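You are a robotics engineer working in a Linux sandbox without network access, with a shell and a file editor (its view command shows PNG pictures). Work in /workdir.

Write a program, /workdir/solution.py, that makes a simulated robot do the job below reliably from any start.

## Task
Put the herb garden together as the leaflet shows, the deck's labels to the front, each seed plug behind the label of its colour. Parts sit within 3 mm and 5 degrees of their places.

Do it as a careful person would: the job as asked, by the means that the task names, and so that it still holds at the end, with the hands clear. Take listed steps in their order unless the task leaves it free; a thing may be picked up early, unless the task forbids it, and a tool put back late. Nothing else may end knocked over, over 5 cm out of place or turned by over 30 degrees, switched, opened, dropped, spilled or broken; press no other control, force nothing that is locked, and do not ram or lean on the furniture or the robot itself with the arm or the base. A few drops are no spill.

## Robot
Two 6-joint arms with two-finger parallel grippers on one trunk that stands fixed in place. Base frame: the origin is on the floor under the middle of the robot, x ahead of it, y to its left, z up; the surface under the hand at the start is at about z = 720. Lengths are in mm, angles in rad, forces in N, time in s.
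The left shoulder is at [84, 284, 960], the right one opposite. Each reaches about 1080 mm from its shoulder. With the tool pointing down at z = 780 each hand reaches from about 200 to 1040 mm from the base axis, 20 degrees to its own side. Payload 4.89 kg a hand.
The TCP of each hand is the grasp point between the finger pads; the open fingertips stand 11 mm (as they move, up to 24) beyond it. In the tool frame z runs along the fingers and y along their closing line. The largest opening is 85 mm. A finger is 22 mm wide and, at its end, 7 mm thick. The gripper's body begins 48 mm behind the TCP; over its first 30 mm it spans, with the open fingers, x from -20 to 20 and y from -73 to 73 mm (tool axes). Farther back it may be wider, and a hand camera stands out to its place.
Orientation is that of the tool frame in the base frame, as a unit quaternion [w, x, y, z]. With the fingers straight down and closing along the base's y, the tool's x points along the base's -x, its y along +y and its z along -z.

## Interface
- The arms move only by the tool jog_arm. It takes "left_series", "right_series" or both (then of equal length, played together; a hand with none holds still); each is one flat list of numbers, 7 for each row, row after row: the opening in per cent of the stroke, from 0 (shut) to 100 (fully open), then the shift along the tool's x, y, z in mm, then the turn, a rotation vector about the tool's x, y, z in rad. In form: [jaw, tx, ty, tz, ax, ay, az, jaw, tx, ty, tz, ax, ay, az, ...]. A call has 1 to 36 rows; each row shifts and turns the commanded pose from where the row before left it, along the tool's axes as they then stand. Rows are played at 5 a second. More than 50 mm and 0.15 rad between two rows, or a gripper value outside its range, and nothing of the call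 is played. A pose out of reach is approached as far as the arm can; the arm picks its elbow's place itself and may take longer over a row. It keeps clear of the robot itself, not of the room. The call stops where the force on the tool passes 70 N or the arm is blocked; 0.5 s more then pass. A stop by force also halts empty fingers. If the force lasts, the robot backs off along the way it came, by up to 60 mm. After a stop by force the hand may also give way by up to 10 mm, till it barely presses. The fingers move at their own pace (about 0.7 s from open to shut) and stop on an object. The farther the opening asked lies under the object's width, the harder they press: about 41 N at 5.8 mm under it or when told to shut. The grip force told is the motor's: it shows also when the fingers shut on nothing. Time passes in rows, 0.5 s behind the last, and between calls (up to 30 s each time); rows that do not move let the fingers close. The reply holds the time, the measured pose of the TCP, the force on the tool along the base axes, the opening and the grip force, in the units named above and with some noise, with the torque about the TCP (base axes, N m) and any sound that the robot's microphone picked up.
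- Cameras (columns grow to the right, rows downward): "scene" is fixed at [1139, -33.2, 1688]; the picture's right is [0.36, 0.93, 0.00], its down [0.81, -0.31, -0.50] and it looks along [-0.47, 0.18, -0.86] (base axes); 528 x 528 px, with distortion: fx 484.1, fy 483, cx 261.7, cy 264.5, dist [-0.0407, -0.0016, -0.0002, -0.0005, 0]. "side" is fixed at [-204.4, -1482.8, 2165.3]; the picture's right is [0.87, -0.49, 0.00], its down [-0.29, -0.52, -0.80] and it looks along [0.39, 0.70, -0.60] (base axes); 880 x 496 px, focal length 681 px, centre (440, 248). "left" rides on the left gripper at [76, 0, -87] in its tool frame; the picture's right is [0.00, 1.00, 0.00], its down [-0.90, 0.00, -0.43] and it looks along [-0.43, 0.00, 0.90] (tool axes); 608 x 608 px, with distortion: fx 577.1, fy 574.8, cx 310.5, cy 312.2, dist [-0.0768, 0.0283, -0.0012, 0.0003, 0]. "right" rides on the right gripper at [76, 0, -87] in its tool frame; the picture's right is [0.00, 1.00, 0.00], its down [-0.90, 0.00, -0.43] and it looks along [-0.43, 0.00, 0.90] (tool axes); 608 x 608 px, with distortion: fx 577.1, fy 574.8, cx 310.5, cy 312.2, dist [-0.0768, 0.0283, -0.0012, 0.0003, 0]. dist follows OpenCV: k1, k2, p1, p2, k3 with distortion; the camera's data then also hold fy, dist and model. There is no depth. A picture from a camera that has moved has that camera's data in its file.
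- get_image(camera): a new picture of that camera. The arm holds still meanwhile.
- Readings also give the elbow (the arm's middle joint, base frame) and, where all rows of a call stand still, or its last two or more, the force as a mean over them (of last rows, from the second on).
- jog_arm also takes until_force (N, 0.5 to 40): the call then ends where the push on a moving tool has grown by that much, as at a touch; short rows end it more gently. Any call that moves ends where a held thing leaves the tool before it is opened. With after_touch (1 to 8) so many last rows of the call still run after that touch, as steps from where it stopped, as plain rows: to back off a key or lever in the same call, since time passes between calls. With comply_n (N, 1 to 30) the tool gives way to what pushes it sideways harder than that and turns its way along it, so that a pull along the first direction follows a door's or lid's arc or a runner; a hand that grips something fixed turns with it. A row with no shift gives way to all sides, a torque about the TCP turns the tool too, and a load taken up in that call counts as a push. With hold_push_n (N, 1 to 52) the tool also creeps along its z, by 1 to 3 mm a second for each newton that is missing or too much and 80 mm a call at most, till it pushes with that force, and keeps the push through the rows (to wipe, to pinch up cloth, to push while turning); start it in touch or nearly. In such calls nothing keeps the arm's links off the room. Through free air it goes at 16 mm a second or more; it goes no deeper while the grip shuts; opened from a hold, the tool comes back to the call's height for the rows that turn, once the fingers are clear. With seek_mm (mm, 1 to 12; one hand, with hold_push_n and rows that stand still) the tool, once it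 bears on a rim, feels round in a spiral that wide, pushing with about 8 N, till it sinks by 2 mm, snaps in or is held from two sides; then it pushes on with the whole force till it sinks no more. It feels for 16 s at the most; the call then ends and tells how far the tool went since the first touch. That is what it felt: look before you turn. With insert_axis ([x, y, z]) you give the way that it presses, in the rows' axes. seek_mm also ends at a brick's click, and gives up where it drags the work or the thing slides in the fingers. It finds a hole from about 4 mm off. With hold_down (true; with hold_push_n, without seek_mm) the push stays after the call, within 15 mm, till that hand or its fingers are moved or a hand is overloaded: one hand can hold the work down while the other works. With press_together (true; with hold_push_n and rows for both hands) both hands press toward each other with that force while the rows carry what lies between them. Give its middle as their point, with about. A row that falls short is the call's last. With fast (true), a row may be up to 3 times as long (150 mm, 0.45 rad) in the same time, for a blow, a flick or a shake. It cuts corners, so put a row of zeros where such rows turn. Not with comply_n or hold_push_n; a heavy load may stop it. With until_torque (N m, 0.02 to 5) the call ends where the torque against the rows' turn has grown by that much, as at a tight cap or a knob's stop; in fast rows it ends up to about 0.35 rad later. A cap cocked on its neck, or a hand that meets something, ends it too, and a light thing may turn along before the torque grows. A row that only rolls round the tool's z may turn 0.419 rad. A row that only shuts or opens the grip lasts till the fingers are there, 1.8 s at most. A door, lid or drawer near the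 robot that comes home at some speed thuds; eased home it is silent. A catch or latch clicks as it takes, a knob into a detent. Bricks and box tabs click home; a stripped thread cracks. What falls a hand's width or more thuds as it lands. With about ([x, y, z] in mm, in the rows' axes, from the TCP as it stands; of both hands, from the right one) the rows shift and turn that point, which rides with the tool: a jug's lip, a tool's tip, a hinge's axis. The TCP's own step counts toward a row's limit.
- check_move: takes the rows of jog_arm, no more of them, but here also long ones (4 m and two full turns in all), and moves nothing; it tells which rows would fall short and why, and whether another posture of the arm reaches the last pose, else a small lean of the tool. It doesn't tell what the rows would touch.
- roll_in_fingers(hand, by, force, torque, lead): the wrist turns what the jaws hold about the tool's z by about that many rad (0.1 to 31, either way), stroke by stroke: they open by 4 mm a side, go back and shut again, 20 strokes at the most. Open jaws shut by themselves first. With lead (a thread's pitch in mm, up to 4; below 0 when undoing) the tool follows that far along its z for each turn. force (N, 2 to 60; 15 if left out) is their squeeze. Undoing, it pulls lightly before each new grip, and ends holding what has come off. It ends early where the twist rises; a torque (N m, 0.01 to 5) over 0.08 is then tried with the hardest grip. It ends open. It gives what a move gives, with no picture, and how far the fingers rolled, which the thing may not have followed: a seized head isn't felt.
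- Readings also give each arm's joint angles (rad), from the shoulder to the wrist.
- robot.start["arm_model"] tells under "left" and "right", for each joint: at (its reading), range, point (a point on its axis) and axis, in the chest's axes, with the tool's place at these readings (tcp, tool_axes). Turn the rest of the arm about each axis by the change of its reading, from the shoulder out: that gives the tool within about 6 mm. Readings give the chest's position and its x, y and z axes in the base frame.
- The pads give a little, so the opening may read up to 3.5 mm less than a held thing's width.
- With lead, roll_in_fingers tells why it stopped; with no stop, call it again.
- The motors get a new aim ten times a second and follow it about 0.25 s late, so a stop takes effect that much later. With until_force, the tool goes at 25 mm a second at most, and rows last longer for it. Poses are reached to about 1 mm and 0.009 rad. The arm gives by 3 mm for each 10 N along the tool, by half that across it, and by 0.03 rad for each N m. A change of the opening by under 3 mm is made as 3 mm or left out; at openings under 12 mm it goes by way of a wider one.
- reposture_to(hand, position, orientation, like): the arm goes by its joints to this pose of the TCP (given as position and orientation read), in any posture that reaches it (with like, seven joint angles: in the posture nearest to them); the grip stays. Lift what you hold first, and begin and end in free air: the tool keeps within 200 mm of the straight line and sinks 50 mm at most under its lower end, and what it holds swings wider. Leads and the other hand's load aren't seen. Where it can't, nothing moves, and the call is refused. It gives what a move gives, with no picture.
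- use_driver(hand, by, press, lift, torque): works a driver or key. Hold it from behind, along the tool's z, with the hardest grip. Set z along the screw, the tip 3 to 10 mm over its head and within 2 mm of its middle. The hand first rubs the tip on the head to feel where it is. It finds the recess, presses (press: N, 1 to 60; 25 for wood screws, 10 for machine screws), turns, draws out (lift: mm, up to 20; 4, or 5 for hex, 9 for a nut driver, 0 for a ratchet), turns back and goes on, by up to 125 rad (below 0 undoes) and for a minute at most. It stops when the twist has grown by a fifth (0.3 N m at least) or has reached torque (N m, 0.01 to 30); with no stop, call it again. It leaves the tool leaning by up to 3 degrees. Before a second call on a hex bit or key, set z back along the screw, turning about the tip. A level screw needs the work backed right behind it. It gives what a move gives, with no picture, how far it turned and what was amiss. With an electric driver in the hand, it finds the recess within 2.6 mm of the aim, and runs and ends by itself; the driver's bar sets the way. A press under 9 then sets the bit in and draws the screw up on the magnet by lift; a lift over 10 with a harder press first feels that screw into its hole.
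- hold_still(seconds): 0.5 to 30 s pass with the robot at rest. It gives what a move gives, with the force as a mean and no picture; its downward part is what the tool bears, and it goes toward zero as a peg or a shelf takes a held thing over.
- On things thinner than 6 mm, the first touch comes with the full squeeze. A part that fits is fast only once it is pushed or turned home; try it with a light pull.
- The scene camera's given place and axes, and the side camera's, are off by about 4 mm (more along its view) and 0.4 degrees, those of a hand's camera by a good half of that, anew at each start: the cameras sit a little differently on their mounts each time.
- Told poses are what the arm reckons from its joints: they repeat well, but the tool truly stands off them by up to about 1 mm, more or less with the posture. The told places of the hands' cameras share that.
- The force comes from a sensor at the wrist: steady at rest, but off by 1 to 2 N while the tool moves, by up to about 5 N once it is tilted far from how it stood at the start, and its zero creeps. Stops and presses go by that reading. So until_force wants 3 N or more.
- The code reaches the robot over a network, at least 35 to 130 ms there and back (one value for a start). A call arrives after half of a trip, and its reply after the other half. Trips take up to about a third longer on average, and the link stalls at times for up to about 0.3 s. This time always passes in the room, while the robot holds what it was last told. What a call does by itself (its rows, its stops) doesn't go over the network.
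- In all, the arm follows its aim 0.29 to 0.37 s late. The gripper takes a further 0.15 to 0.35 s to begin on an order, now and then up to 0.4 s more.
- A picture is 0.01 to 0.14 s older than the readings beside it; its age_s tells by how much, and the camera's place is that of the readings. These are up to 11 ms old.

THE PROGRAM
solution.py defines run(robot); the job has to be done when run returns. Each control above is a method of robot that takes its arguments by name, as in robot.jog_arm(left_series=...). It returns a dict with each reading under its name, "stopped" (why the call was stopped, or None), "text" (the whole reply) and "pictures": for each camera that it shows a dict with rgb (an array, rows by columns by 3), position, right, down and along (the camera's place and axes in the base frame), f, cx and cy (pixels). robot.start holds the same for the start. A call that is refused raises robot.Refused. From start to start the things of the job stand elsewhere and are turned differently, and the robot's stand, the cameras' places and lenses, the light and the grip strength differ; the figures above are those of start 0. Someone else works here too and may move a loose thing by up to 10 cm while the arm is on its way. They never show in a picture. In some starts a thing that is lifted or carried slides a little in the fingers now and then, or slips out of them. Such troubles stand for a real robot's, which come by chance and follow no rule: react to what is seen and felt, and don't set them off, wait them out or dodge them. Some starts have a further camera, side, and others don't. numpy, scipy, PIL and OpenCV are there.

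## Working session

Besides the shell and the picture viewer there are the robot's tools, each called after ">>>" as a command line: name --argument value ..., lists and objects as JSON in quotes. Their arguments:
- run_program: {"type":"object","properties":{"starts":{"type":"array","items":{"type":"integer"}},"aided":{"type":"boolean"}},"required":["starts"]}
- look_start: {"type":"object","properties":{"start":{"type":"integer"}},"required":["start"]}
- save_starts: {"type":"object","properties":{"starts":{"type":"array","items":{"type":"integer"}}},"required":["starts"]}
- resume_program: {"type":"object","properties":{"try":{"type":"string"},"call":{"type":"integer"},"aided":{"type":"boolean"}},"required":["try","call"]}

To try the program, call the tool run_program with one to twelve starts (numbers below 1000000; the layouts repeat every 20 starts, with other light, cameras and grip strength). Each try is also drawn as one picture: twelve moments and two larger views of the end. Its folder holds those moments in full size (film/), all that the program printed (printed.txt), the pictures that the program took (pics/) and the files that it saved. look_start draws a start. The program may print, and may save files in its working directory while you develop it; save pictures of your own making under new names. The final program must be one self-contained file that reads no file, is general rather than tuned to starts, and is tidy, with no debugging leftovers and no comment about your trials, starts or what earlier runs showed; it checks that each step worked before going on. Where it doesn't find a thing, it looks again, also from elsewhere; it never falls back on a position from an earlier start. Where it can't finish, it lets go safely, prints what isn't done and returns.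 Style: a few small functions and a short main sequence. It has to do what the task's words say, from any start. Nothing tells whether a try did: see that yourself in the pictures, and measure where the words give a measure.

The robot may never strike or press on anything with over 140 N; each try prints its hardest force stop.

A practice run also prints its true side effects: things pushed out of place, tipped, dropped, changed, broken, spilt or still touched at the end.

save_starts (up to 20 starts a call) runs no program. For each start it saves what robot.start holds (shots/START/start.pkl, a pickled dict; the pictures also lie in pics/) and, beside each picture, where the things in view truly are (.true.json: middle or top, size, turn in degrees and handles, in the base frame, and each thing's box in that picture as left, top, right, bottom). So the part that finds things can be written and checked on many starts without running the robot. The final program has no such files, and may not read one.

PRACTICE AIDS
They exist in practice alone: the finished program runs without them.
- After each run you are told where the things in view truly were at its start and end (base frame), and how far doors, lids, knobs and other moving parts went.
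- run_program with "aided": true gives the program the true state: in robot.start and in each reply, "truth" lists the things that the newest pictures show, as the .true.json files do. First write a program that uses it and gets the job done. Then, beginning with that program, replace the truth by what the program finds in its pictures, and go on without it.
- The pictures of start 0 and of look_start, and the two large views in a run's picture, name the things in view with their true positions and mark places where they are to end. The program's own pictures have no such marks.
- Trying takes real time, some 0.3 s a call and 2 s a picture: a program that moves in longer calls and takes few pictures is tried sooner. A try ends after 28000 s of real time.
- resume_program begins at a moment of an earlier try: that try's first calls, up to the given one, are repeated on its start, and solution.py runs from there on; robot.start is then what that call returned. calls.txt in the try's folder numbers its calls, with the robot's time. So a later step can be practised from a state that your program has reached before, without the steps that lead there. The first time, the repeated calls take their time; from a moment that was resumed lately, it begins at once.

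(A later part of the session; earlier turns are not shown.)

>>> run_program --starts '[200,201,202,203,204,205,206,207,208,209,210,211]'

```text
start 200: the program ran to its end; ended at 834 s after 470 calls; force stops 0; side effects: none; picture: runs/027_start200/film.png
truly, at the start (base frame, mm): herb garden tank middle [677.0, 182.0, 755.0], turned -92.0 degrees; planting deck middle [700.0, 589.0, 733.0], turned 0.0 degrees; net pot middle [786.0, 108.0, 745.0], turned -152.0 degrees; green seed plug middle [676.0, -46.0, 742.0], turned -15.0 degrees; grow dome middle [489.0, -106.0, 736.0], turned 158.0 degrees; net pot middle [431.0, 213.0, 745.0], turned -80.0 degrees; purple seed plug middle [839.0, -57.0, 742.0], turned 26.0 degrees; grow dome middle [683.0, -200.0, 736.0], turned -106.0 degrees; net pot middle [828.0, 350.0, 745.0], turned 173.0 degrees; yellow seed plug middle [558.0, -111.0, 742.0], turned 51.0 degrees; grow dome middle [596.0, -249.0, 736.0], turned -147.0 degrees; net pot middle [532.0, 701.0, 745.0], turned -141.0 degrees; orange seed plug middle [550.0, -6.0, 742.0], turned -52.0 degrees; grow dome middle [798.0, -178.0, 736.0], turned 93.0 degrees; net pot middle [797.0, 248.0, 745.0], turned -80.0 degrees; blue seed plug middle [791.0, -109.0, 742.0], turned 38.0 degrees
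truly, at the end (base frame, mm): herb garden tank middle [679.0, 180.0, 755.0], turned -93.0 degrees; planting deck middle [679.0, 180.0, 796.0], turned -93.0 degrees; net pot middle [677.0, 180.0, 778.0], turned 166.0 degrees; green seed plug middle [682.0, 293.0, 793.0], turned 52.0 degrees; grow dome middle [682.0, 292.0, 808.0], turned -175.0 degrees; net pot middle [682.0, 292.0, 778.0], turned -81.0 degrees; purple seed plug middle [678.0, 236.0, 793.0], turned 24.0 degrees; grow dome middle [677.0, 180.0, 808.0], turned -148.0 degrees; net pot middle [672.0, 68.0, 778.0], turned 39.0 degrees; yellow seed plug middle [677.0, 181.0, 793.0], turned 49.0 degrees; grow dome middle [674.0, 123.0, 808.0], turned 170.0 degrees; net pot middle [674.0, 124.0, 778.0], turned 177.0 degrees; orange seed plug middle [674.0, 124.0, 793.0], turned -55.0 degrees; grow dome middle [672.0, 68.0, 808.0], turned 141.0 degrees; net pot middle [679.0, 236.0, 778.0], turned -122.0 degrees; blue seed plug middle [671.0, 67.0, 793.0], turned 46.0 degrees
The herb garden is put together.

start 201: the program ran to its end; ended at 781 s after 467 calls; force stops 0; side effects: none; picture: runs/027_start201/film.png
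truly, at the start (base frame, mm): herb garden tank middle [648.0, 156.0, 755.0], turned -92.0 degrees; planting deck middle [649.0, 549.0, 733.0], turned -3.0 degrees; net pot middle [403.0, 336.0, 745.0], turned -108.0 degrees; green seed plug middle [766.0, -22.0, 742.0], turned -43.0 degrees; grow dome middle [395.0, -344.0, 736.0], turned -74.0 degrees; net pot middle [554.0, 443.0, 745.0], turned -32.0 degrees; purple seed plug middle [637.0, -102.0, 742.0], turned -114.0 degrees; grow dome middle [699.0, -182.0, 736.0], turned -117.0 degrees; net pot middle [640.0, 432.0, 745.0], turned 41.0 degrees; yellow seed plug middle [412.0, -110.0, 742.0], turned -114.0 degrees; grow dome middle [370.0, -21.0, 736.0], turned -90.0 degrees; net pot middle [451.0, 111.0, 745.0], turned 72.0 degrees; orange seed plug middle [473.0, -42.0, 742.0], turned -84.0 degrees; grow dome middle [517.0, -219.0, 736.0], turned -80.0 degrees; net pot middle [751.0, 159.0, 745.0], turned 39.0 degrees; blue seed plug middle [576.0, -196.0, 742.0], turned -119.0 degrees
truly, at the end (base frame, mm): herb garden tank middle [650.0, 155.0, 755.0], turned -92.0 degrees; planting deck middle [650.0, 155.0, 796.0], turned -92.0 degrees; net pot middle [645.0, 42.0, 778.0], turned -147.0 degrees; green seed plug middle [652.0, 266.0, 793.0], turned -46.0 degrees; grow dome middle [648.0, 154.0, 808.0], turned -116.0 degrees; net pot middle [646.0, 99.0, 778.0], turned -75.0 degrees; purple seed plug middle [650.0, 211.0, 793.0], turned -116.0 degrees; grow dome middle [646.0, 99.0, 808.0], turned -159.0 degrees; net pot middle [648.0, 154.0, 778.0], turned 4.0 degrees; yellow seed plug middle [649.0, 155.0, 793.0], turned -116.0 degrees; grow dome middle [651.0, 211.0, 808.0], turned -52.0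 degrees; net pot middle [652.0, 266.0, 778.0], turned 70.0 degrees; orange seed plug middle [646.0, 99.0, 793.0], turned -86.0 degrees; grow dome middle [645.0, 42.0, 808.0], turned -41.0 degrees; net pot middle [650.0, 211.0, 778.0], turned -1.0 degrees; blue seed plug middle [644.0, 43.0, 793.0], turned -121.0 degrees
The herb garden is put together.

start 202: the program ran to its end; ended at 833 s after 463 calls; force stops 0; side effects: none; picture: runs/027_start202/film.png
truly, at the start (base frame, mm): herb garden tank middle [491.0, -29.0, 755.0], turned -92.0 degrees; planting deck middle [519.0, 434.0, 733.0], turned 171.0 degrees; net pot middle [402.0, 201.0, 745.0], turned -126.0 degrees; green seed plug middle [398.0, -118.0, 742.0], turned -99.0 degrees; grow dome middle [326.0, -318.0, 736.0], turned -119.0 degrees; net pot middle [613.0, -44.0, 745.0], turned -58.0 degrees; purple seed plug middle [542.0, -282.0, 742.0], turned -6.0 degrees; grow dome middle [618.0, -446.0, 736.0], turned 109.0 degrees; net pot middle [385.0, 283.0, 745.0], turned 103.0 degrees; yellow seed plug middle [484.0, -343.0, 742.0], turned -93.0 degrees; grow dome middle [426.0, -382.0, 736.0], turned 48.0 degrees; net pot middle [475.0, 213.0, 745.0], turned 31.0 degrees; orange seed plug middle [429.0, -246.0, 742.0], turned -9.0 degrees; grow dome middle [460.0, -561.0, 736.0], turned -5.0 degrees; net pot middle [560.0, 248.0, 745.0], turned 58.0 degrees; blue seed plug middle [455.0, -294.0, 742.0], turned 106.0 degrees
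truly, at the end (base frame, mm): herb garden tank middle [492.0, -30.0, 755.0], turned -92.0 degrees; planting deck middle [492.0, -31.0, 796.0], turned -92.0 degrees; net pot middle [495.0, 82.0, 778.0], turned -129.0 degrees; green seed plug middle [494.0, 81.0, 793.0], turned -91.0 degrees; grow dome middle [486.0, -143.0, 808.0], turned 8.0 degrees; net pot middle [486.0, -143.0, 778.0], turned -100.0 degrees; purple seed plug middle [492.0, 25.0, 793.0], turned 1.0 degrees; grow dome middle [491.0, -31.0, 808.0], turned 66.0 degrees; net pot middle [488.0, -87.0, 778.0], turned 61.0 degrees; yellow seed plug middle [491.0, -31.0, 793.0], turned -85.0 degrees; grow dome middle [493.0, 25.0, 808.0], turned 5.0 degrees; net pot middle [493.0, 25.0, 778.0], turned -12.0 degrees; orange seed plug middle [488.0, -86.0, 793.0], turned -81.0 degrees; grow dome middle [488.0, -87.0, 808.0], turned -48.0 degrees; net pot middle [491.0, -31.0, 778.0], turned 15.0 degrees; blue seed plug middle [486.0, -143.0, 793.0], turned 114.0 degrees
The herb garden is put together.

start 203: the program ran to its end; ended at 861 s after 478 calls; force stops 0; side effects: none; picture: runs/027_start203/film.png
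truly, at the start (base frame, mm): herb garden tank middle [704.0, -26.0, 755.0], turned -87.0 degrees; planting deck middle [629.0, 435.0, 733.0], turned 7.0 degrees; net pot middle [613.0, 293.0, 745.0], turned -8.0 degrees; green seed plug middle [740.0, -265.0, 742.0], turned -88.0 degrees; grow dome middle [696.0, -409.0, 736.0], turned -45.0 degrees; net pot middle [843.0, 141.0, 745.0], turned 3.0 degrees; purple seed plug middle [814.0, -260.0, 742.0], turned -68.0 degrees; grow dome middle [614.0, -432.0, 736.0], turned 168.0 degrees; net pot middle [488.0, 36.0, 745.0], turned -91.0 degrees; yellow seed plug middle [492.0, -237.0, 742.0], turned -108.0 degrees; grow dome middle [469.0, -490.0, 736.0], turned 10.0 degrees; net pot middle [498.0, 191.0, 745.0], turned 81.0 degrees; orange seed plug middle [505.0, -156.0, 742.0], turned -64.0 degrees; grow dome middle [497.0, -321.0, 736.0], turned -135.0 degrees; net pot middle [637.0, 201.0, 745.0], turned -52.0 degrees; blue seed plug middle [564.0, -334.0, 742.0], turned -70.0 degrees
truly, at the end (base frame, mm): herb garden tank middle [705.0, -28.0, 755.0], turned -87.0 degrees; planting deck middle [706.0, -28.0, 796.0], turned -87.0 degrees; net pot middle [709.0, -140.0, 778.0], turned 34.0 degrees; green seed plug middle [697.0, 85.0, 793.0], turned -34.0 degrees; grow dome middle [703.0, -28.0, 808.0], turned -2.0 degrees; net pot middle [703.0, -28.0, 778.0], turned 46.0 degrees; purple seed plug middle [701.0, 28.0, 793.0], turned -65.0 degrees; grow dome middle [707.0, -85.0, 808.0], turned 130.0 degrees; net pot middle [698.0, 84.0, 778.0], turned -97.0 degrees; yellow seed plug middle [703.0, -29.0, 793.0], turned -105.0 degrees; grow dome middle [710.0, -140.0, 808.0], turned -27.0 degrees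; net pot middle [707.0, -85.0, 778.0], turned 123.0 degrees; orange seed plug middle [707.0, -84.0, 793.0], turned -61.0 degrees; grow dome middle [701.0, 27.0, 808.0], turned -172.0 degrees; net pot middle [701.0, 28.0, 778.0], turned -89.0 degrees; blue seed plug middle [709.0, -140.0, 793.0], turned -67.0 degrees
The herb garden is put together.

start 204: the program ran to its end; ended at 822 s after 464 calls; force stops 0; side effects: none; picture: runs/027_start204/film.png
truly, at the start (base frame, mm): herb garden tank middle [704.0, 31.0, 755.0], turned -91.0 degrees; planting deck middle [620.0, 450.0, 733.0], turned 25.0 degrees; net pot middle [653.0, 287.0, 745.0], turned 52.0 degrees; green seed plug middle [641.0, -205.0, 742.0], turned 42.0 degrees; grow dome middle [812.0, -156.0, 736.0], turned 129.0 degrees; net pot middle [524.0, -46.0, 745.0], turned 80.0 degrees; purple seed plug middle [721.0, -230.0, 742.0], turned -67.0 degrees; grow dome middle [685.0, -378.0, 736.0], turned -36.0 degrees; net pot middle [478.0, 183.0, 745.0], turned -46.0 degrees; yellow seed plug middle [493.0, -173.0, 742.0], turned -87.0 degrees; grow dome middle [594.0, -394.0, 736.0], turned 54.0 degrees; net pot middle [394.0, 203.0, 745.0], turned 177.0 degrees; orange seed plug middle [570.0, -197.0, 742.0], turned -102.0 degrees; grow dome middle [784.0, -259.0, 736.0], turned -147.0 degrees; net pot middle [836.0, 115.0, 745.0], turned 20.0 degrees; blue seed plug middle [635.0, -281.0, 742.0], turned -124.0 degrees
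truly, at the end (base frame, mm): herb garden tank middle [706.0, 29.0, 755.0], turned -90.0 degrees; planting deck middle [706.0, 28.0, 796.0], turned -90.0 degrees; net pot middle [704.0, 28.0, 778.0], turned 12.0 degrees; green seed plug middle [704.0, 140.0, 793.0], turned 32.0 degrees; grow dome middle [705.0, 140.0, 808.0], turned 159.0 degrees; net pot middle [704.0, -27.0, 778.0], turned 39.0 degrees; purple seed plug middle [704.0, 85.0, 793.0], turned -68.0 degrees; grow dome middle [703.0, 28.0, 808.0], turned -76.0 degrees; net pot middle [705.0, 140.0, 778.0], turned -45.0 degrees; yellow seed plug middle [704.0, 29.0, 793.0], turned -77.0 degrees; grow dome middle [704.0, -84.0, 808.0], turned 13.0 degrees; net pot middle [704.0, -84.0, 778.0], turned 137.0 degrees; orange seed plug middle [704.0, -27.0, 793.0], turned -102.0 degrees; grow dome middle [705.0, 85.0, 808.0], turned -107.0 degrees; net pot middle [704.0, 84.0, 778.0], turned -20.0 degrees; blue seed plug middle [703.0, -84.0, 793.0], turned -114.0 degrees
The herb garden is put together.

start 205: the program ran to its end; ended at 909 s after 529 calls; force stops 0; side effects: none; picture: runs/027_start205/film.png
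truly, at the start (base frame, mm): herb garden tank middle [574.0, 89.0, 755.0], turned -88.0 degrees; planting deck middle [577.0, 480.0, 733.0], turned 5.0 degrees; net pot middle [346.0, 115.0, 745.0], turned -28.0 degrees; green seed plug middle [596.0, -156.0, 742.0], turned -69.0 degrees; grow dome middle [315.0, -302.0, 736.0], turned -95.0 degrees; net pot middle [362.0, 192.0, 745.0], turned 74.0 degrees; purple seed plug middle [679.0, -188.0, 742.0], turned 0.0 degrees; grow dome middle [399.0, -127.0, 736.0], turned -149.0 degrees; net pot middle [692.0, 616.0, 745.0], turned 130.0 degrees; yellow seed plug middle [463.0, -209.0, 742.0], turned -120.0 degrees; grow dome middle [708.0, 14.0, 736.0], turned 103.0 degrees; net pot middle [718.0, 233.0, 745.0], turned -174.0 degrees; orange seed plug middle [494.0, -132.0, 742.0], turned -108.0 degrees; grow dome middle [393.0, -358.0, 736.0], turned 129.0 degrees; net pot middle [284.0, 258.0, 745.0], turned -71.0 degrees; blue seed plug middle [634.0, -234.0, 742.0], turned -85.0 degrees
truly, at the end (base frame, mm): herb garden tank middle [575.0, 88.0, 755.0], turned -88.0 degrees; planting deck middle [576.0, 87.0, 796.0], turned -88.0 degrees; net pot middle [569.0, 199.0, 778.0], turned -26.0 degrees; green seed plug middle [569.0, 199.0, 793.0], turned -77.0 degrees; grow dome middle [579.0, -25.0, 808.0], turned -133.0 degrees; net pot middle [572.0, 143.0, 778.0], turned 37.0 degrees; purple seed plug middle [572.0, 143.0, 793.0], turned 2.0 degrees; grow dome middle [569.0, 199.0, 808.0], turned -116.0 degrees; net pot middle [579.0, -25.0, 778.0], turned 89.0 degrees; yellow seed plug middle [574.0, 88.0, 793.0], turned -119.0 degrees; grow dome middle [575.0, 87.0, 808.0], turned 146.0 degrees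; net pot middle [574.0, 87.0, 778.0], turned 149.0 degrees; orange seed plug middle [576.0, 31.0, 793.0], turned -106.0 degrees; grow dome middle [576.0, 31.0, 808.0], turned 172.0 degrees; net pot middle [576.0, 31.0, 778.0], turned -109.0 degrees; blue seed plug middle [579.0, -25.0, 793.0], turned -83.0 degrees
Trouble: the pot is no longer where it was
The herb garden is put together.

start 206: the program ran to its end; ended at 394 s after 217 calls; force stops 0; side effects: none; picture: runs/027_start206/film.png
truly, at the start (base frame, mm): herb garden tank middle [618.0, 20.0, 755.0], turned -89.0 degrees; planting deck middle [626.0, 461.0, 733.0], turned -10.0 degrees; net pot middle [469.0, 286.0, 745.0], turned -105.0 degrees; green seed plug middle [563.0, -195.0, 742.0], turned -97.0 degrees; grow dome middle [677.0, -358.0, 736.0], turned -124.0 degrees; net pot middle [414.0, 204.0, 745.0], turned 125.0 degrees; purple seed plug middle [719.0, -172.0, 742.0], turned -78.0 degrees; grow dome middle [444.0, -169.0, 736.0], turned -95.0 degrees; net pot middle [745.0, 31.0, 745.0], turned 71.0 degrees; yellow seed plug middle [388.0, -126.0, 742.0], turned 46.0 degrees; grow dome middle [455.0, 22.0, 736.0], turned -178.0 degrees; net pot middle [593.0, 292.0, 745.0], turned -114.0 degrees; orange seed plug middle [535.0, -242.0, 742.0], turned 142.0 degrees; grow dome middle [602.0, -435.0, 736.0], turned 2.0 degrees; net pot middle [684.0, 289.0, 745.0], turned -125.0 degrees; blue seed plug middle [653.0, -212.0, 742.0], turned -71.0 degrees
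truly, at the end (base frame, mm): herb garden tank middle [618.0, 20.0, 755.0], turned -89.0 degrees; planting deck middle [618.0, 20.0, 739.0], turned -89.0 degrees; net pot middle [469.0, 286.0, 745.0], turned -105.0 degrees; green seed plug middle [563.0, -195.0, 742.0], turned -97.0 degrees; grow dome middle [677.0, -358.0, 736.0], turned -124.0 degrees; net pot middle [414.0, 204.0, 745.0], turned 125.0 degrees; purple seed plug middle [719.0, -172.0, 742.0], turned -78.0 degrees; grow dome middle [444.0, -169.0, 736.0], turned -95.0 degrees; net pot middle [745.0, 31.0, 745.0], turned 71.0 degrees; yellow seed plug middle [388.0, -126.0, 742.0], turned 46.0 degrees; grow dome middle [455.0, 22.0, 736.0], turned -178.0 degrees; net pot middle [593.0, 292.0, 745.0], turned -114.0 degrees; orange seed plug middle [535.0, -242.0, 742.0], turned 142.0 degrees; grow dome middle [602.0, -435.0, 736.0], turned 2.0 degrees; net pot middle [684.0, 289.0, 745.0], turned -125.0 degrees; blue seed plug middle [653.0, -212.0, 742.0], turned -71.0 degrees
Trouble: the fingers have missed the deck
Trouble: no deck is to be seen
Trouble: no deck is to be seen
Trouble: no deck is to be seen
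Trouble: no deck is to be seen
Trouble: no deck is to be seen
Not fitted: deck, pot, pot, pot, pot, pot, green plug, purple plug, yellow plug, orange plug, blue plug, dome, dome, dome, dome, dome, post, post, lamp

start 207: the program ran to its end; ended at 917 s after 532 calls; force stops 0; side effects: none; picture: runs/027_start207/film.png
truly, at the start (base frame, mm): herb garden tank middle [544.0, 64.0, 755.0], turned -95.0 degrees; planting deck middle [601.0, 505.0, 733.0], turned 85.0 degrees; net pot middle [686.0, 228.0, 745.0], turned 120.0 degrees; green seed plug middle [551.0, -166.0, 742.0], turned -81.0 degrees; grow dome middle [386.0, -240.0, 736.0], turned -157.0 degrees; net pot middle [437.0, 265.0, 745.0], turned 165.0 degrees; purple seed plug middle [664.0, -129.0, 742.0], turned -98.0 degrees; grow dome middle [437.0, -444.0, 736.0], turned 95.0 degrees; net pot middle [589.0, 305.0, 745.0], turned 33.0 degrees; yellow seed plug middle [524.0, -266.0, 742.0], turned -103.0 degrees; grow dome middle [402.0, -356.0, 736.0], turned -64.0 degrees; net pot middle [436.0, 370.0, 745.0], turned 107.0 degrees; orange seed plug middle [489.0, -207.0, 742.0], turned -66.0 degrees; grow dome middle [621.0, -274.0, 736.0], turned 137.0 degrees; net pot middle [692.0, -29.0, 745.0], turned -41.0 degrees; blue seed plug middle [608.0, -175.0, 742.0], turned -99.0 degrees
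truly, at the end (base frame, mm): herb garden tank middle [545.0, 62.0, 755.0], turned -95.0 degrees; planting deck middle [546.0, 62.0, 796.0], turned -95.0 degrees; net pot middle [553.0, 173.0, 778.0], turned 115.0 degrees; green seed plug middle [552.0, 173.0, 793.0], turned -26.0 degrees; grow dome middle [544.0, 62.0, 808.0], turned -121.0 degrees; net pot middle [539.0, 6.0, 778.0], turned 120.0 degrees; purple seed plug middle [548.0, 118.0, 793.0], turned -106.0 degrees; grow dome middle [534.0, -49.0, 808.0], turned 51.0 degrees; net pot middle [548.0, 117.0, 778.0], turned -11.0 degrees; yellow seed plug middle [543.0, 62.0, 793.0], turned -97.0 degrees; grow dome middle [540.0, 6.0, 808.0], turned -108.0 degrees; net pot middle [535.0, -50.0, 778.0], turned 62.0 degrees; orange seed plug middle [540.0, 6.0, 793.0], turned -61.0 degrees; grow dome middle [553.0, 174.0, 808.0], turned 102.0 degrees; net pot middle [544.0, 62.0, 778.0], turned -87.0 degrees; blue seed plug middle [534.0, -50.0, 793.0], turned -95.0 degrees
Trouble: the pot is no longer where it was
Trouble: the left hand did not get to its goal (stopped in row 3 (left hand): the held thing left the tool; the commanded pose is now the measured one)
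The herb garden is put together.

start 208: the program ran to its end; ended at 766 s after 462 calls; force stops 0; side effects: none; picture: runs/027_start208/film.png
truly, at the start (base frame, mm): herb garden tank middle [673.0, -37.0, 755.0], turned -91.0 degrees; planting deck middle [592.0, 422.0, 733.0], turned -1.0 degrees; net pot middle [631.0, 224.0, 745.0], turned 128.0 degrees; green seed plug middle [588.0, -265.0, 742.0], turned -110.0 degrees; grow dome middle [346.0, -258.0, 736.0], turned -35.0 degrees; net pot middle [438.0, 259.0, 745.0], turned 78.0 degrees; purple seed plug middle [797.0, -196.0, 742.0], turned 75.0 degrees; grow dome middle [634.0, -396.0, 736.0], turned -28.0 degrees; net pot middle [553.0, 187.0, 745.0], turned -178.0 degrees; yellow seed plug middle [464.0, -265.0, 742.0], turned -68.0 degrees; grow dome middle [391.0, -405.0, 736.0], turned -66.0 degrees; net pot middle [652.0, 300.0, 745.0], turned 13.0 degrees; orange seed plug middle [540.0, -298.0, 742.0], turned 67.0 degrees; grow dome middle [754.0, -375.0, 736.0], turned -147.0 degrees; net pot middle [789.0, -12.0, 745.0], turned -80.0 degrees; blue seed plug middle [739.0, -295.0, 742.0], turned -117.0 degrees
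truly, at the end (base frame, mm): herb garden tank middle [675.0, -39.0, 755.0], turned -91.0 degrees; planting deck middle [675.0, -39.0, 796.0], turned -91.0 degrees; net pot middle [673.0, 16.0, 778.0], turned 87.0 degrees; green seed plug middle [673.0, 73.0, 793.0], turned -110.0 degrees; grow dome middle [673.0, 16.0, 808.0], turned -84.0 degrees; net pot middle [671.0, -151.0, 778.0], turned 37.0 degrees; purple seed plug middle [673.0, 16.0, 793.0], turned 75.0 degrees; grow dome middle [673.0, -40.0, 808.0], turned -69.0 degrees; net pot middle [674.0, 73.0, 778.0], turned -179.0 degrees; yellow seed plug middle [673.0, -39.0, 793.0], turned -68.0 degrees; grow dome middle [672.0, -151.0, 808.0], turned -108.0 degrees; net pot middle [673.0, -95.0, 778.0], turned -27.0 degrees; orange seed plug middle [672.0, -94.0, 793.0], turned 58.0 degrees; grow dome middle [675.0, 73.0, 808.0], turned -116.0 degrees; net pot middle [673.0, -40.0, 778.0], turned -120.0 degrees; blue seed plug middle [671.0, -152.0, 793.0], turned -108.0 degrees
The herb garden is put together.

start 209: the program ran to its end; ended at 1068 s after 529 calls; force stops 0; side effects: none; picture: runs/027_start209/film.png
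truly, at the start (base frame, mm): herb garden tank middle [748.0, 15.0, 755.0], turned -88.0 degrees; planting deck middle [749.0, 432.0, 733.0], turned 173.0 degrees; net pot middle [628.0, 247.0, 745.0], turned -13.0 degrees; green seed plug middle [710.0, -241.0, 742.0], turned -39.0 degrees; grow dome middle [833.0, -332.0, 736.0], turned 80.0 degrees; net pot middle [505.0, 84.0, 745.0], turned 11.0 degrees; purple seed plug middle [885.0, -201.0, 742.0], turned 43.0 degrees; grow dome middle [863.0, -417.0, 736.0], turned 57.0 degrees; net pot middle [866.0, 33.0, 745.0], turned -121.0 degrees; yellow seed plug middle [525.0, -233.0, 742.0], turned -109.0 degrees; grow dome middle [720.0, -407.0, 736.0], turned 35.0 degrees; net pot middle [775.0, 308.0, 745.0], turned -138.0 degrees; orange seed plug middle [639.0, -301.0, 742.0], turned -106.0 degrees; grow dome middle [871.0, -123.0, 736.0], turned -179.0 degrees; net pot middle [470.0, 160.0, 745.0], turned -111.0 degrees; blue seed plug middle [707.0, -326.0, 742.0], turned -99.0 degrees
truly, at the end (base frame, mm): herb garden tank middle [749.0, 16.0, 755.0], turned -89.0 degrees; planting deck middle [749.0, 16.0, 796.0], turned -89.0 degrees; net pot middle [747.0, 72.0, 778.0], turned 24.0 degrees; green seed plug middle [710.0, -241.0, 742.0], turned -39.0 degrees; grow dome middle [833.0, -332.0, 736.0], turned 80.0 degrees; net pot middle [745.0, 128.0, 778.0], turned 14.0 degrees; purple seed plug middle [885.0, -201.0, 742.0], turned 43.0 degrees; grow dome middle [863.0, -417.0, 736.0], turned 57.0 degrees; net pot middle [866.0, 33.0, 745.0], turned -121.0 degrees; yellow seed plug middle [525.0, -233.0, 742.0], turned -109.0 degrees; grow dome middle [720.0, -407.0, 736.0], turned 35.0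 degrees; net pot middle [471.0, 159.0, 745.0], turned -135.0 degrees; orange seed plug middle [639.0, -301.0, 742.0], turned -106.0 degrees; grow dome middle [871.0, -123.0, 736.0], turned -179.0 degrees; net pot middle [471.0, 159.0, 781.0], turned -105.0 degrees; blue seed plug middle [707.0, -326.0, 742.0], turned -99.0 degrees
Trouble: the pot has not found its seat
Trouble: the pot has not found its seat
Trouble: the pot is no longer where it was
Trouble: the pot is no longer where it was
Trouble: the pot is no longer where it was
Trouble: the pot is no longer where it was
Not fitted: pot, pot, pot, green plug, purple plug, yellow plug, orange plug, blue plug, dome, dome, dome, dome, dome, post, post, lamp

start 210: the program ran to its end; ended at 894 s after 502 calls; force stops 0; side effects: none; picture: runs/027_start210/film.png
truly, at the start (base frame, mm): herb garden tank middle [685.0, 27.0, 755.0], turned -90.0 degrees; planting deck middle [656.0, 465.0, 733.0], turned 9.0 degrees; net pot middle [828.0, 22.0, 745.0], turned 88.0 degrees; green seed plug middle [563.0, -137.0, 742.0], turned -98.0 degrees; grow dome middle [824.0, -91.0, 736.0], turned -114.0 degrees; net pot middle [728.0, 280.0, 745.0], turned -164.0 degrees; purple seed plug middle [832.0, -171.0, 742.0], turned 111.0 degrees; grow dome middle [770.0, -232.0, 736.0], turned -138.0 degrees; net pot middle [801.0, 113.0, 745.0], turned -6.0 degrees; yellow seed plug middle [489.0, -143.0, 742.0], turned -54.0 degrees; grow dome middle [617.0, -374.0, 736.0], turned -115.0 degrees; net pot middle [512.0, 99.0, 745.0], turned 20.0 degrees; orange seed plug middle [566.0, -72.0, 742.0], turned 94.0 degrees; grow dome middle [524.0, -292.0, 736.0], turned -75.0 degrees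; net pot middle [746.0, 349.0, 745.0], turned 65.0 degrees; blue seed plug middle [602.0, -253.0, 742.0], turned -83.0 degrees
truly, at the end (base frame, mm): herb garden tank middle [687.0, 26.0, 755.0], turned -90.0 degrees; planting deck middle [687.0, 26.0, 796.0], turned -90.0 degrees; net pot middle [684.0, 26.0, 778.0], turned 48.0 degrees; green seed plug middle [685.0, 138.0, 793.0], turned -99.0 degrees; grow dome middle [685.0, 138.0, 808.0], turned -84.0 degrees; net pot middle [684.0, 82.0, 778.0], turned 155.0 degrees; purple seed plug middle [685.0, 82.0, 793.0], turned 110.0 degrees; grow dome middle [685.0, 82.0, 808.0], turned -177.0 degrees; net pot middle [685.0, 138.0, 778.0], turned -7.0 degrees; yellow seed plug middle [684.0, 26.0, 793.0], turned -55.0 degrees; grow dome middle [685.0, -87.0, 808.0], turned -155.0 degrees; net pot middle [685.0, -30.0, 778.0], turned -17.0 degrees; orange seed plug middle [685.0, -30.0, 793.0], turned 95.0 degrees; grow dome middle [685.0, 26.0, 808.0], turned -35.0 degrees; net pot middle [684.0, -86.0, 778.0], turned 24.0 degrees; blue seed plug middle [684.0, -86.0, 793.0], turned -84.0 degrees
Trouble: the pot is no longer where it was
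The herb garden is put together.

start 211: the program ran to its end; ended at 824 s after 477 calls; force stops 0; side effects: none; picture: runs/027_start211/film.png
truly, at the start (base frame, mm): herb garden tank middle [542.0, 32.0, 755.0], turned -88.0 degrees; planting deck middle [569.0, 487.0, 733.0], turned 6.0 degrees; net pot middle [347.0, 68.0, 745.0], turned -151.0 degrees; green seed plug middle [564.0, -234.0, 742.0], turned -103.0 degrees; grow dome middle [334.0, -252.0, 736.0], turned 123.0 degrees; net pot middle [572.0, 294.0, 745.0], turned -85.0 degrees; purple seed plug middle [665.0, -101.0, 742.0], turned 20.0 degrees; grow dome middle [467.0, -368.0, 736.0], turned -19.0 degrees; net pot middle [354.0, 143.0, 745.0], turned 119.0 degrees; yellow seed plug middle [444.0, -305.0, 742.0], turned -74.0 degrees; grow dome middle [337.0, -6.0, 736.0], turned -22.0 degrees; net pot middle [259.0, 185.0, 745.0], turned 150.0 degrees; orange seed plug middle [375.0, -104.0, 742.0], turned -73.0 degrees; grow dome middle [652.0, -236.0, 736.0], turned 174.0 degrees; net pot middle [512.0, 347.0, 745.0], turned -178.0 degrees; blue seed plug middle [404.0, -197.0, 742.0], turned -76.0 degrees
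truly, at the end (base frame, mm): herb garden tank middle [544.0, 31.0, 755.0], turned -88.0 degrees; planting deck middle [544.0, 31.0, 796.0], turned -88.0 degrees; net pot middle [538.0, 143.0, 778.0], turned -149.0 degrees; green seed plug middle [537.0, 143.0, 793.0], turned -101.0 degrees; grow dome middle [542.0, -25.0, 808.0], turned -106.0 degrees; net pot middle [541.0, 87.0, 778.0], turned -124.0 degrees; purple seed plug middle [540.0, 87.0, 793.0], turned 21.0 degrees; grow dome middle [542.0, 30.0, 808.0], turned -56.0 degrees; net pot middle [542.0, 31.0, 778.0], turned 80.0 degrees; yellow seed plug middle [542.0, 31.0, 793.0], turned -73.0 degrees; grow dome middle [541.0, 87.0, 808.0], turned -59.0 degrees; net pot middle [545.0, -81.0, 778.0], turned -168.0 degrees; orange seed plug middle [543.0, -25.0, 793.0], turned -73.0 degrees; grow dome middle [538.0, 144.0, 808.0], turned -155.0 degrees; net pot middle [543.0, -25.0, 778.0], turned 143.0 degrees; blue seed plug middle [545.0, -82.0, 793.0], turned -74.0 degrees
The herb garden is put together.
```

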